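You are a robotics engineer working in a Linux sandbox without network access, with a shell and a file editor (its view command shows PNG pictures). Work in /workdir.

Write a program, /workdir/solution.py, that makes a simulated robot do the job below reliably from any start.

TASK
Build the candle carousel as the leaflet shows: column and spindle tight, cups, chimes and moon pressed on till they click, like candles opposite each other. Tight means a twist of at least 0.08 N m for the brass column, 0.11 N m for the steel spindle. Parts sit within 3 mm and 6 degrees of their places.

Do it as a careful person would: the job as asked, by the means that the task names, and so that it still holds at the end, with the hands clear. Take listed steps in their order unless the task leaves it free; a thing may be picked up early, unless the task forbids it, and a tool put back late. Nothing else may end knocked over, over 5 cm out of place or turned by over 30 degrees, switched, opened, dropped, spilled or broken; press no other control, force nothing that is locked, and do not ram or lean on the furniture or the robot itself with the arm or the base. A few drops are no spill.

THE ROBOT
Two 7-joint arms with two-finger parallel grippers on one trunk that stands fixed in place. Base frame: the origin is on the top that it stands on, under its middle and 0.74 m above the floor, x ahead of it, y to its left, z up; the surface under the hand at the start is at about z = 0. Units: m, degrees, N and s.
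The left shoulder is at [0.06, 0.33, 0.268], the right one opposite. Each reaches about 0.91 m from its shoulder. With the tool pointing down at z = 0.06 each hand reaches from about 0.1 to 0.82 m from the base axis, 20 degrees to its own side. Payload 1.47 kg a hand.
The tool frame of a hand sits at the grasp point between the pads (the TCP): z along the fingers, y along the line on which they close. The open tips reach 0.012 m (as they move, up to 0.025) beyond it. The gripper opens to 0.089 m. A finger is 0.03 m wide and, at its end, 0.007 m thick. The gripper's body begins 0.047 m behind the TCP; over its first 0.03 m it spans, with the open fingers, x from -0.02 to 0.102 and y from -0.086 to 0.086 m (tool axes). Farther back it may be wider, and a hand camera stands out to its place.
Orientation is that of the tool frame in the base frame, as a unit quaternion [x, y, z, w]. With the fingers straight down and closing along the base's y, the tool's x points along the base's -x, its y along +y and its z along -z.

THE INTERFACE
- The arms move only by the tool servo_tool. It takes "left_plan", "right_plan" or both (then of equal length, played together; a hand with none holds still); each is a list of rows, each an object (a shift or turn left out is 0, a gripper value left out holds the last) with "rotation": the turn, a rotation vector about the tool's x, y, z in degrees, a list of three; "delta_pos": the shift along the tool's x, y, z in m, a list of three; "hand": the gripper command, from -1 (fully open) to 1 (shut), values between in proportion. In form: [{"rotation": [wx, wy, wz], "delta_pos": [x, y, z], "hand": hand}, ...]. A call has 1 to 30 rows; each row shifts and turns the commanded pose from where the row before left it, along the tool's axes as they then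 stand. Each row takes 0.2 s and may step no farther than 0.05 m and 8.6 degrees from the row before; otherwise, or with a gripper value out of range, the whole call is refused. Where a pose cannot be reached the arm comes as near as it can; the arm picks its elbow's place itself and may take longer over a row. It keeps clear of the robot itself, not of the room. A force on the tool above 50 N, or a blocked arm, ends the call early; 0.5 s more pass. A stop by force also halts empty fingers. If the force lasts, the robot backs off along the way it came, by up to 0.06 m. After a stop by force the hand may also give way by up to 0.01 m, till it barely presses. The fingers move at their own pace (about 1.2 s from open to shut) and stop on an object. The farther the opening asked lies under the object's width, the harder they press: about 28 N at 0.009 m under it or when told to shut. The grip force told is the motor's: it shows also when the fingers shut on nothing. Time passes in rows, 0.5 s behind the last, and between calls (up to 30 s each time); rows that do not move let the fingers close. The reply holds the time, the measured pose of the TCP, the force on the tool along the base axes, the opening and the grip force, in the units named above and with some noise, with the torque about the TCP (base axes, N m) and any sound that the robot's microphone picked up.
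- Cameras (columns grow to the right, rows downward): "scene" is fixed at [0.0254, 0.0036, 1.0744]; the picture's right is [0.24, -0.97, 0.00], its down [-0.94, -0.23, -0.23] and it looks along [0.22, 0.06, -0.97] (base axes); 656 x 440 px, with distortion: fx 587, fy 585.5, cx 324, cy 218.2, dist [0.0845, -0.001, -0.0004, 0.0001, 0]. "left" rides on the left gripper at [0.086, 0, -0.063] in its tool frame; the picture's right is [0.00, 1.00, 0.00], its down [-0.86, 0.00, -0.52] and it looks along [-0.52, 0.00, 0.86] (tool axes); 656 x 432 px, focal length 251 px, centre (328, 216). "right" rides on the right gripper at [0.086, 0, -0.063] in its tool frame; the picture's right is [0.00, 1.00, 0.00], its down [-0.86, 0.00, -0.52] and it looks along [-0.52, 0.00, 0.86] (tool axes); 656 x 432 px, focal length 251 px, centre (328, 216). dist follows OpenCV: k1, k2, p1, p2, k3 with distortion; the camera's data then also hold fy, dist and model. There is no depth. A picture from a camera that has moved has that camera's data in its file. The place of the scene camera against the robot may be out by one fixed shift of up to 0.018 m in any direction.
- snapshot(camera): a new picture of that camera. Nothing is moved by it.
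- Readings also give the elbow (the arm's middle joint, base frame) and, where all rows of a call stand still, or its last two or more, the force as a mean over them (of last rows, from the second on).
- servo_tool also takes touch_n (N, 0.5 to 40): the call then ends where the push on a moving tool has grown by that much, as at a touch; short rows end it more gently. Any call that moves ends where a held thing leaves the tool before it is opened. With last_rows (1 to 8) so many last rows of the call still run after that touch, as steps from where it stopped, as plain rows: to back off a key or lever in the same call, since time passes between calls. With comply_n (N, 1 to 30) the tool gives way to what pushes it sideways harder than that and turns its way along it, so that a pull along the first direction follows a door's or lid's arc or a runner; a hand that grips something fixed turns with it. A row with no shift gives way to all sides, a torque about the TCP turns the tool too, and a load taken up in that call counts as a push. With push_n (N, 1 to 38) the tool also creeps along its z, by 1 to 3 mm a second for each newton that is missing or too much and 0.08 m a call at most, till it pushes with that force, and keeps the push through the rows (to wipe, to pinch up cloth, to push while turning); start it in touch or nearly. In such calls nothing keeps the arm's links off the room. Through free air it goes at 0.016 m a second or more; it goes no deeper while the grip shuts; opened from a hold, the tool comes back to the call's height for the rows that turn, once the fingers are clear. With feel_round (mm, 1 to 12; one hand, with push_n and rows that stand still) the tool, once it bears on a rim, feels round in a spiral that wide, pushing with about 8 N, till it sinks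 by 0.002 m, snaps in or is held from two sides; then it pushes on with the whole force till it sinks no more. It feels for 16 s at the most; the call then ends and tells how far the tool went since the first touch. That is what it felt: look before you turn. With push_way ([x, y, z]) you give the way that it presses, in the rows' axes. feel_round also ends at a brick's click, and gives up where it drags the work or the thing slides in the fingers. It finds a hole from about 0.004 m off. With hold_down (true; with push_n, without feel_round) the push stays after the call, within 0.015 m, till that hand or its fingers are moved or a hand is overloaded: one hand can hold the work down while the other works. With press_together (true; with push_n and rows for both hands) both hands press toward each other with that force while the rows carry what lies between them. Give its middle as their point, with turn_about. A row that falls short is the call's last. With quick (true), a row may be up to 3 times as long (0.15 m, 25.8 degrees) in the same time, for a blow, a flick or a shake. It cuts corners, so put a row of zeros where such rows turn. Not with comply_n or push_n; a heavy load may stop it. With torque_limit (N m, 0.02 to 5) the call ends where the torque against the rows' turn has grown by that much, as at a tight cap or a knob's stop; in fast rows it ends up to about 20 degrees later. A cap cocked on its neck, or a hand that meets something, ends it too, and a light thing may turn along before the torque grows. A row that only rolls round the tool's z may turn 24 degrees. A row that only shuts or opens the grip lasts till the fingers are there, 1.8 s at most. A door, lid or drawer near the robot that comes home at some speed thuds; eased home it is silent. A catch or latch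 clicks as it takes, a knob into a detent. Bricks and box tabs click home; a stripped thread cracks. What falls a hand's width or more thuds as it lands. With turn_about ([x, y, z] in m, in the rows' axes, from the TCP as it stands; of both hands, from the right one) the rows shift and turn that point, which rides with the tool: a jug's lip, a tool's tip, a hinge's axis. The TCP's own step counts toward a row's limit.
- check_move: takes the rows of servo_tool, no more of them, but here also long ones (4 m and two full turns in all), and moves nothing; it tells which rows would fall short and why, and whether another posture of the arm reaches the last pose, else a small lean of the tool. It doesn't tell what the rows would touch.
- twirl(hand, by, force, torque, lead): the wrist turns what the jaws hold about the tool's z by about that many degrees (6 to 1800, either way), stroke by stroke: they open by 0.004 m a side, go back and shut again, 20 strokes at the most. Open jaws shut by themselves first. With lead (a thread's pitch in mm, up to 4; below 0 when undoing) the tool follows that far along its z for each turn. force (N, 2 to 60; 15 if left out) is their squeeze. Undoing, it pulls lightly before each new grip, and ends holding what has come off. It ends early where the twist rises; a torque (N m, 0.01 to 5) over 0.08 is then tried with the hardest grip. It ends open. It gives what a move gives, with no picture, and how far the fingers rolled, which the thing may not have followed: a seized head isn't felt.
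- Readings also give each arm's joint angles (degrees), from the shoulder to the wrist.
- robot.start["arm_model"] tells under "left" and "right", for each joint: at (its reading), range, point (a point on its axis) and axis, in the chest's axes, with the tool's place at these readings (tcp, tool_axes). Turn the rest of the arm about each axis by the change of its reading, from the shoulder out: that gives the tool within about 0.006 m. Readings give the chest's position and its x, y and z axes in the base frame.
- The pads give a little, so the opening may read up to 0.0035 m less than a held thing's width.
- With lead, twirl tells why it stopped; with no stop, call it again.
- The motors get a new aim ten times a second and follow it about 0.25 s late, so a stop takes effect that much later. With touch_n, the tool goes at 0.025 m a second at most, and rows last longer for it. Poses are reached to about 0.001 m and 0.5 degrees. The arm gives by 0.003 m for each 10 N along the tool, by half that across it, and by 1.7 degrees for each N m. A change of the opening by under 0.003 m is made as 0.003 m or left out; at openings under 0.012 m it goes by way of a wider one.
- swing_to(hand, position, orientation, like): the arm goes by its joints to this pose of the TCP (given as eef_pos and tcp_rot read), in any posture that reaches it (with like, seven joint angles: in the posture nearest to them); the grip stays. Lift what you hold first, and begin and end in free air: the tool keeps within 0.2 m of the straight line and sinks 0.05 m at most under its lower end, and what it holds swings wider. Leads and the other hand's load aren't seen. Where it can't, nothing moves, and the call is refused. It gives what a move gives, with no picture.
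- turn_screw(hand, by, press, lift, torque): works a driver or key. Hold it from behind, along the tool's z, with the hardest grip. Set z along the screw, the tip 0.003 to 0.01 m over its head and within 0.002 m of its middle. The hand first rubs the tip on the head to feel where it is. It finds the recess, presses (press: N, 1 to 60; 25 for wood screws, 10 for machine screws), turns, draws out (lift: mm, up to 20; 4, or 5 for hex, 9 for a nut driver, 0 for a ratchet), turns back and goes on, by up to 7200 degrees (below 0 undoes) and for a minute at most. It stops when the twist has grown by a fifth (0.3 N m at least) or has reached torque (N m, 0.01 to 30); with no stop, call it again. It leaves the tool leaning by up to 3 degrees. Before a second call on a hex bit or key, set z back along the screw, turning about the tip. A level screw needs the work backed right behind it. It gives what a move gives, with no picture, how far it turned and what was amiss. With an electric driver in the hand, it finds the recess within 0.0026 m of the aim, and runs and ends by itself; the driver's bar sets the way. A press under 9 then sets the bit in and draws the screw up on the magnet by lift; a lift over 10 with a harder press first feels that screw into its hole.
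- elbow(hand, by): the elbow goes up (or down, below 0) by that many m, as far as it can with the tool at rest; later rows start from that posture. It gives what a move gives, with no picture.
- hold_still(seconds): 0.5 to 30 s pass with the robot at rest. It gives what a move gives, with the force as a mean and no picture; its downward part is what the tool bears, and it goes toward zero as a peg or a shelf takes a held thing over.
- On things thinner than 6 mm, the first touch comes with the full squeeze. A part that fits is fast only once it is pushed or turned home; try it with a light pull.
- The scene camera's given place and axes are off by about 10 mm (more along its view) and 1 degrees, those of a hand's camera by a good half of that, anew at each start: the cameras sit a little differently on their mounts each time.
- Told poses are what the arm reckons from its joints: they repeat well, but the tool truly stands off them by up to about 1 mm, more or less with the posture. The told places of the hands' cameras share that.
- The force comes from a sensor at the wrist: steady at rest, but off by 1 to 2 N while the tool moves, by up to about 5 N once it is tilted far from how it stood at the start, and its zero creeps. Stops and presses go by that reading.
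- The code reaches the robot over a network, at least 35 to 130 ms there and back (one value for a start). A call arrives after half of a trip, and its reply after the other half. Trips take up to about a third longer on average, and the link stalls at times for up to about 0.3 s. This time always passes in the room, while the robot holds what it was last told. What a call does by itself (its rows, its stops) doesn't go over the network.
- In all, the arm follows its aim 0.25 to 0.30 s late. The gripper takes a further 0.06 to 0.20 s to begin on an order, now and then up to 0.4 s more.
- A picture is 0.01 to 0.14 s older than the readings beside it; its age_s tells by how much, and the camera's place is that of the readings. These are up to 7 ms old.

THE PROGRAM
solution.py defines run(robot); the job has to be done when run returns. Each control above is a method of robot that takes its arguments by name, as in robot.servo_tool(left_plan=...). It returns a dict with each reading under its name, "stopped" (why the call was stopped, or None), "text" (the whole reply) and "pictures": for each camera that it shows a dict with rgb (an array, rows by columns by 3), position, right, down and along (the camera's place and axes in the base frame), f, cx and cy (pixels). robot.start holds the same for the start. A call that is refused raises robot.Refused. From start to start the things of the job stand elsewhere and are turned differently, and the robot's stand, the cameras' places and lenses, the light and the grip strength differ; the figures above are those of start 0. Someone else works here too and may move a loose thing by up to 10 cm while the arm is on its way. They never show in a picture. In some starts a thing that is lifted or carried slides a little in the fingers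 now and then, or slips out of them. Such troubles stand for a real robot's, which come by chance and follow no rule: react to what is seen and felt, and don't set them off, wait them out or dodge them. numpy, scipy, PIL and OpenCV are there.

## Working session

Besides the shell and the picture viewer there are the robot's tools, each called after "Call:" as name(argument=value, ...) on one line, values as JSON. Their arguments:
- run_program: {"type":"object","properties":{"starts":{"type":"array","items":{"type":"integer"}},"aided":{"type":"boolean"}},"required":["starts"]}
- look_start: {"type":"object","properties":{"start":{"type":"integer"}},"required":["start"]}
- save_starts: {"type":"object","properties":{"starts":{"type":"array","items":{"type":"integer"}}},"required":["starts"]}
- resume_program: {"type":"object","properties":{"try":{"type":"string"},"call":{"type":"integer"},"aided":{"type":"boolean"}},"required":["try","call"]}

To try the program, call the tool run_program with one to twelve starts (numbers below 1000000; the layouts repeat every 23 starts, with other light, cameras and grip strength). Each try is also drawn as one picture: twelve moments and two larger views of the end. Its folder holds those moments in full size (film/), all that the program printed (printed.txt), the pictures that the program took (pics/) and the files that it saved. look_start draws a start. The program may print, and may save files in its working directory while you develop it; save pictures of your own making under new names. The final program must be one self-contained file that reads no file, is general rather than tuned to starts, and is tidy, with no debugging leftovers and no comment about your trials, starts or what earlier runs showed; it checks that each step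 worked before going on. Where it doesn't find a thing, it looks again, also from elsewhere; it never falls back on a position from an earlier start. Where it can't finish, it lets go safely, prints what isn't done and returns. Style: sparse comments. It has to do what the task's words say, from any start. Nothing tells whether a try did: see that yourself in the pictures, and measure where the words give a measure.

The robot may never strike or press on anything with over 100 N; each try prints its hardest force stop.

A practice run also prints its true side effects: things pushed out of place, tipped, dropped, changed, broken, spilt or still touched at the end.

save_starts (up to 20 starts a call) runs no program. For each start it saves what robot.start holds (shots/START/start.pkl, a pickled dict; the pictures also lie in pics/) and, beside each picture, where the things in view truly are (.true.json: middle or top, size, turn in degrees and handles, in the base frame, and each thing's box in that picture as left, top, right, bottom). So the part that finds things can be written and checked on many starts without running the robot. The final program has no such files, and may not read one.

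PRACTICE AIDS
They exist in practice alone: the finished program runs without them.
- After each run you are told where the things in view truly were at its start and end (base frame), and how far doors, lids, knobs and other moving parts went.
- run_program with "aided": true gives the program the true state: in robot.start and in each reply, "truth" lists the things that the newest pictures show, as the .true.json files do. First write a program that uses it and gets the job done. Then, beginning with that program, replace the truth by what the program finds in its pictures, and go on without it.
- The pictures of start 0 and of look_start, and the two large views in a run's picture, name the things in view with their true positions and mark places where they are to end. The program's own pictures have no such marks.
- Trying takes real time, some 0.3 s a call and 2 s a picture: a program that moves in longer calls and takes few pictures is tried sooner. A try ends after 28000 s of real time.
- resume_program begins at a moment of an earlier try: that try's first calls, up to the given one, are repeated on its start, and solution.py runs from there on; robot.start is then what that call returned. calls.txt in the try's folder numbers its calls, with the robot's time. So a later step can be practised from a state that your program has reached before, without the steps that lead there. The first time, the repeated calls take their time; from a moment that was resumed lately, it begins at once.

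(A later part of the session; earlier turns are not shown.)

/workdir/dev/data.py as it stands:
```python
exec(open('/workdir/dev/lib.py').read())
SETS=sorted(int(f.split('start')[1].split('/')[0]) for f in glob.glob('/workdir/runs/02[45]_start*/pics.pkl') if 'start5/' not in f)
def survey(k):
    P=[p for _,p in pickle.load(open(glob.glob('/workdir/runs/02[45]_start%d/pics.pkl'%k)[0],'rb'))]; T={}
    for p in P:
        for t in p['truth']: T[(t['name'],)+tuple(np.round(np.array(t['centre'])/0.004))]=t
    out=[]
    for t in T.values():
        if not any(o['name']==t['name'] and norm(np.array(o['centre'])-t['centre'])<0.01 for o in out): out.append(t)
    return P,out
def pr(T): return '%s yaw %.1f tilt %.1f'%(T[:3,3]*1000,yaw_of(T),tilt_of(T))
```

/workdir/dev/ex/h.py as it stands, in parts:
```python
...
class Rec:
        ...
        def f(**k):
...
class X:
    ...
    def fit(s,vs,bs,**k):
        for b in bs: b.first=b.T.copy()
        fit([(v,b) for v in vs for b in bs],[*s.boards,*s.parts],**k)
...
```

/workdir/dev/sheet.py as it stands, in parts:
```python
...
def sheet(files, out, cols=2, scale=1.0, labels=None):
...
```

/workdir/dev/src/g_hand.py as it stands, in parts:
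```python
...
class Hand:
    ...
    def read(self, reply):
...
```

View /workdir/start0/pics/000_scene.png

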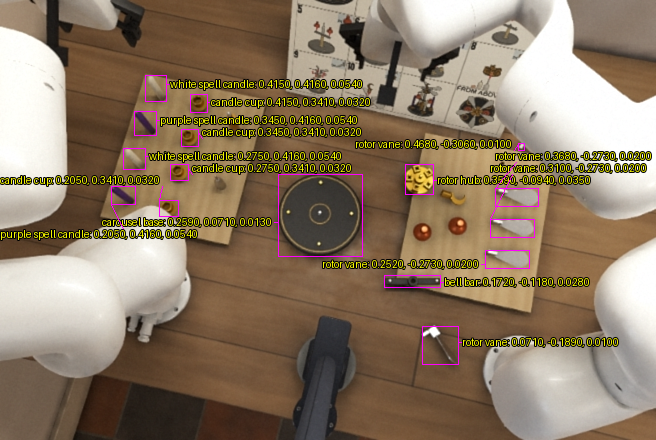

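```bash
cd /workdir && cat > dev/sv.py <<'E'
import sys
exec(open('/workdir/dev/data.py').read())
P,T=survey(int(sys.argv[1]))
idx=[int(a) for a in sys.argv[2].split(',')]
sheet([cv2.rotate(P[i]['rgb'][:,:,::-1].copy(),cv2.ROTATE_180) for i in idx],'/workdir/dev/v/a.png',cols=int(sys.argv[3]),labels=[str(i) for i in idx])
for t in T: print(t['name'],np.array(t['centre'])*1000,t['yaw'],t['tilt'])
print(T[0])
E
python3 dev/sv.py 13 0,1,2,3,4,5,6,7,8 3
```

```text
carousel base [ 351. -123.   13.] 6.0 0
purple spell candle [255. 216.  54.] -90.0 0
white spell candle [325. 216.  54.] -90.0 0
purple spell candle [395. 216.  54.] -90.0 0
white spell candle [465. 216.  54.] -90.0 0
bell bar [ 178. -370.    9.] 81.0 90
rotor hub [ 493. -474.   35.] 93.0 0
rotor vane [ 244. -473.   20.] -90.0 3
rotor vane [ 148. -496.   10.] -49.0 90
rotor vane [ 360. -473.   20.] -90.0 3
rotor vane [ 418. -473.   20.] -90.0 3
rotor vane [ 503. -405.   14.] 173.0 29
candle cup [255. 141.  32.] -90.0 0
candle cup [325. 141.  32.] -90.0 0
candle cup [395. 141.  32.] -90.0 0
candle cup [465. 141.  32.] -90.0 0
brass column [430.  61.  58.] -90.0 0
steel spindle [320.  61.  44.] -90.0 0
copper chime [ 315. -319.   32.] -90.0 0
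{'name': 'carousel base', 'centre': [0.351, -0.123, 0.013], 'size': [0.156, 0.156, 0.025], 'yaw': 6.0, 'tilt': 0, 'foot_top_z': [0.0, 0.025]}
```

View /workdir/dev/v/a.png

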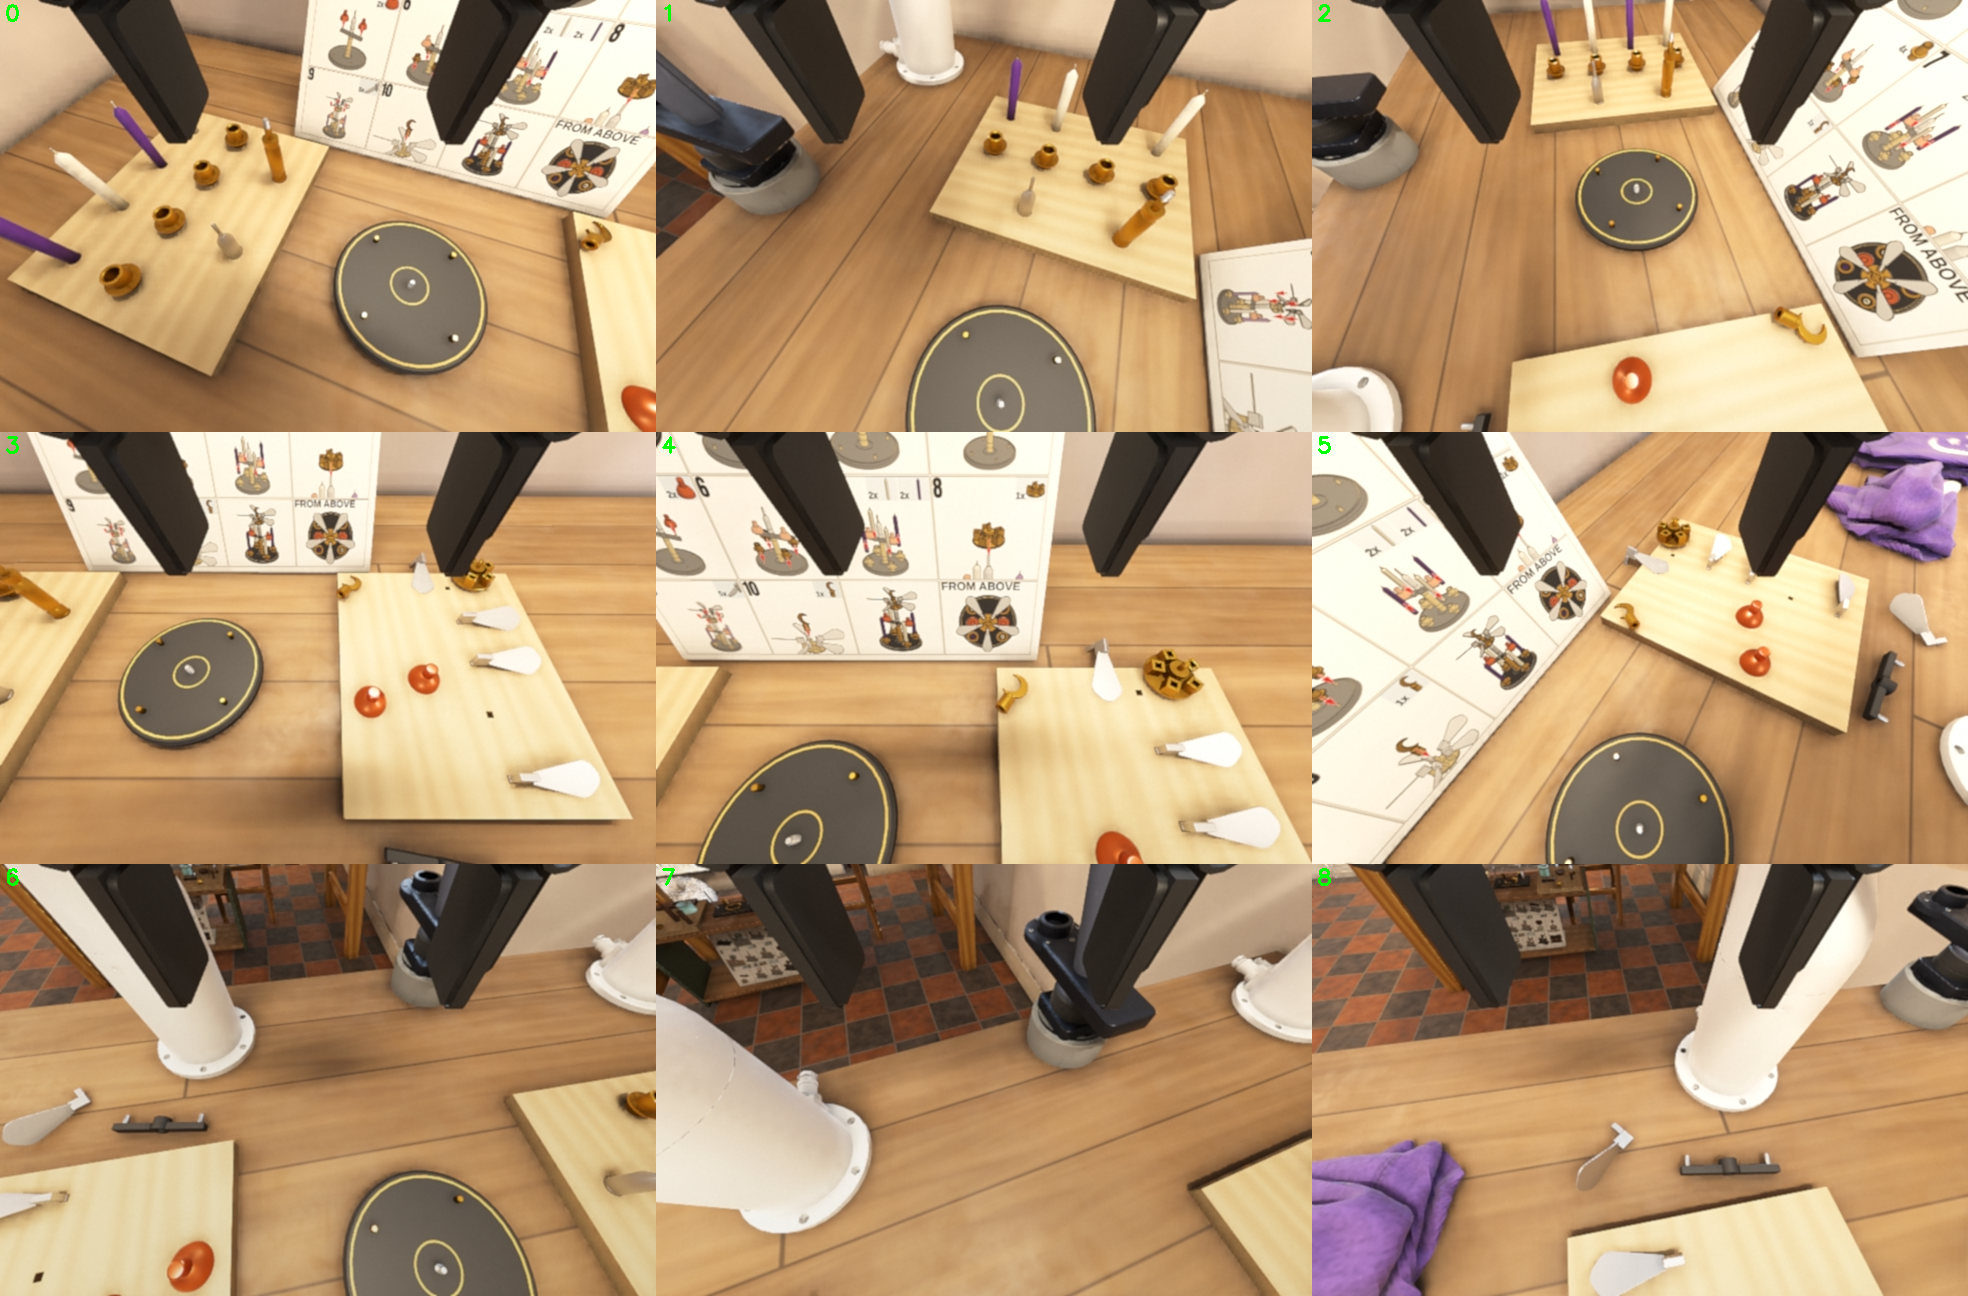

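```bash
cd /workdir
cat > dev/t_col.py <<'E'
exec(open('/workdir/dev/data.py').read())
def soft(x,w): return np.clip(x/w,-1,1)
def maps(rgb):
    L=np.log(cv2.GaussianBlur(rgb.astype(np.float32),(0,0),0.9)+8); f=np.dstack([L[...,0]-L[...,1],L[...,2]-L[...,1],L[...,1]-4.5])
    s=cv2.resize(f,None,fx=.25,fy=.25,interpolation=cv2.INTER_AREA)
    bg=cv2.resize((cv2.medianBlur(np.clip(s*100+128,0,255).astype(np.uint8),23).astype(np.float32)-128)/100,f.shape[1::-1])
    a,b,l=f.transpose(2,0,1); da,db,dl=(f-bg).transpose(2,0,1)
    brass=np.minimum(soft(-0.68-b,0.15),soft(0.3-a-0.3*b,0.1))
    copper=np.minimum(soft(a-0.55,0.12),soft(a+0.3*b-0.3,0.1))
    dark=np.minimum(soft(0.34-(a-b),0.12),soft(0.5-l,0.2))
    pale=np.minimum(soft(db-da-0.1,0.1),soft(l-0.1,0.2))
    odd=soft(np.abs(dl)-0.12,0.1)
    return brass,copper,dark,pale,odd
ims=[]
for k,i in eval(sys.argv[1]):
    P,T=survey(k); rgb=P[i]['rgb']; m=[(np.clip(x,0,1)*255).astype(np.uint8) for x in maps(rgb)]
    ims+=[rgb[:,:,::-1],np.dstack([m[2],m[0],m[1]]),np.dstack([m[3],m[3],m[4]])]
sheet([cv2.rotate(np.ascontiguousarray(i),cv2.ROTATE_180) for i in ims],'/workdir/dev/v/a.png',cols=3)
E
python3 dev/t_col.py "[(13,5),(0,11),(7,3),(19,12)]"
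```

```text
(no output)
```

View /workdir/dev/v/a.png

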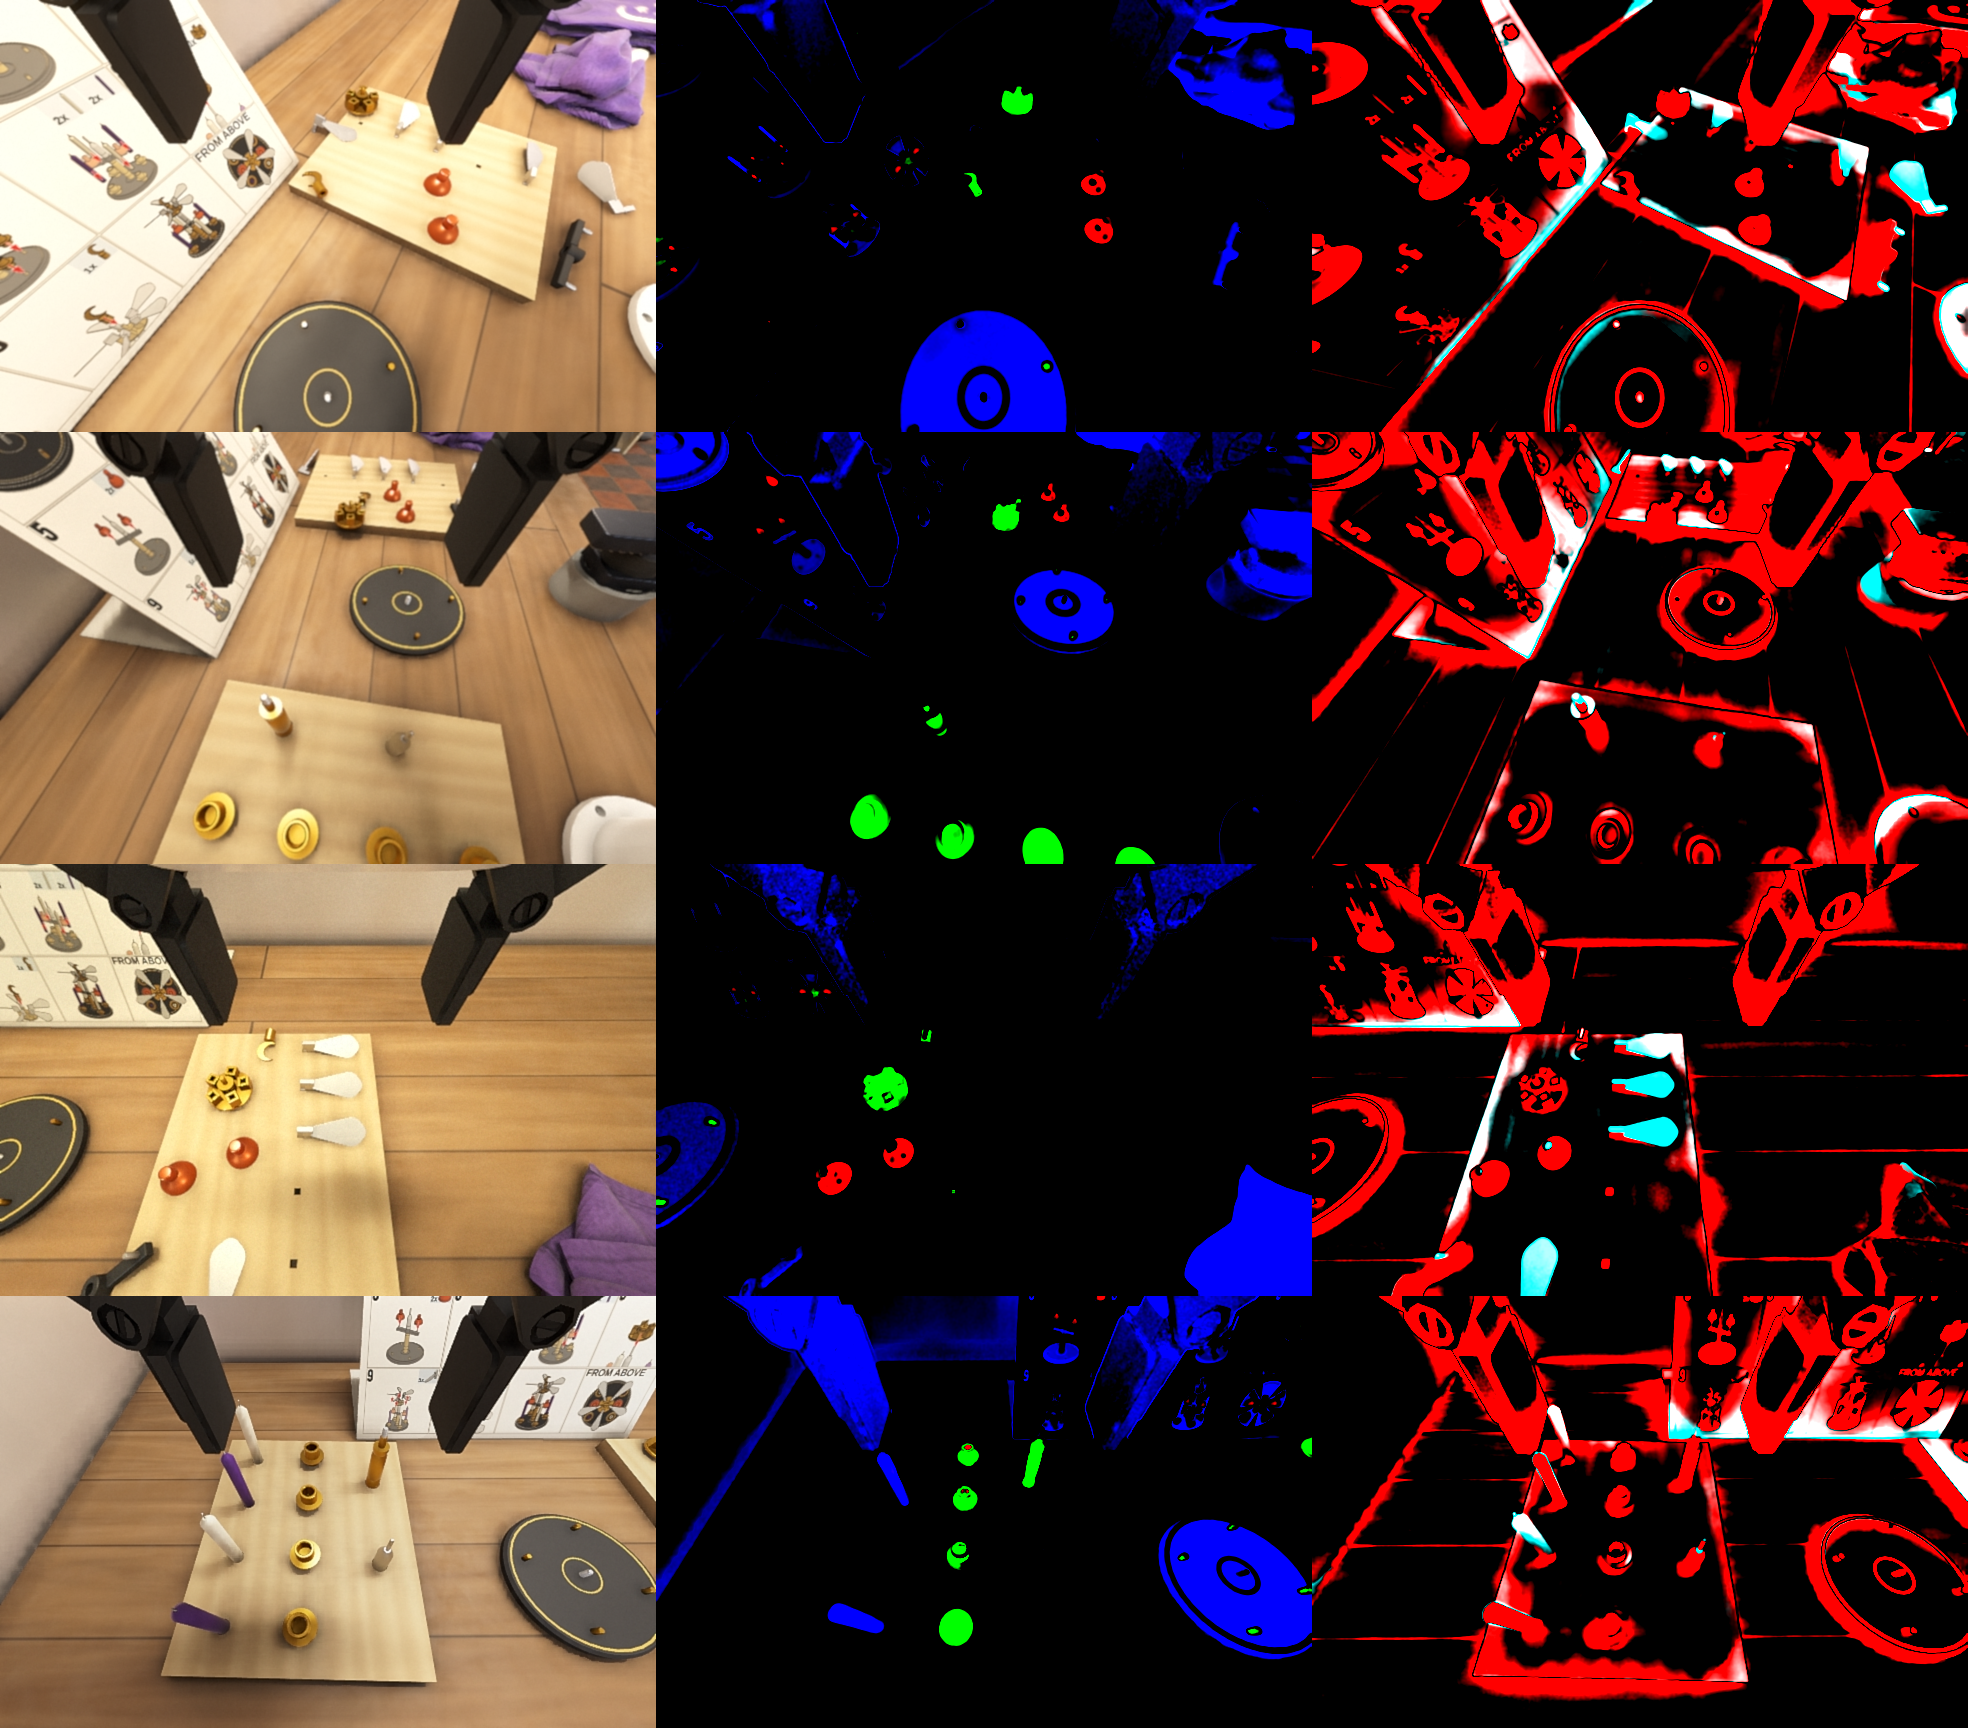

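```bash
cd /workdir && cat > dev/t_col.py <<'E'
exec(open('/workdir/dev/data.py').read())
def ev(rgb,w,scale):
    t=np.log(cv2.GaussianBlur(rgb.astype(np.float32),(0,0),0.9)+8)@np.float32(w)/scale
    s=cv2.resize(t,None,fx=.25,fy=.25,interpolation=cv2.INTER_AREA); m=np.median(s)
    bg=cv2.resize((cv2.medianBlur(np.clip((s-m)*30+128,0,255).astype(np.uint8),25).astype(np.float32)-128)/30+m,t.shape[::-1])
    return t-bg
def maps(rgb):
    return ev(rgb,(-1,2,-1),.35),ev(rgb,(1,-1.3,.3),.3),ev(rgb,(-1,-.5,1),.5),ev(rgb,(-1,-.4,1),.2),ev(rgb,(0,0,-1),.3)
ims=[]
for k,i in eval(sys.argv[1]):
    P,T=survey(k); rgb=P[i]['rgb']; m=[(np.clip(x,0,1)*255).astype(np.uint8) for x in maps(rgb)]
    ims+=[np.dstack([m[2],m[0],m[1]]),np.dstack([m[3],m[3],m[3]]),np.dstack([m[4]]*3)]
sheet([cv2.rotate(np.ascontiguousarray(i),cv2.ROTATE_180) for i in ims],'/workdir/dev/v/a.png',cols=3)
E
python3 dev/t_col.py "[(13,8),(0,11),(7,3),(19,12)]"
```

```text
(no output)
```

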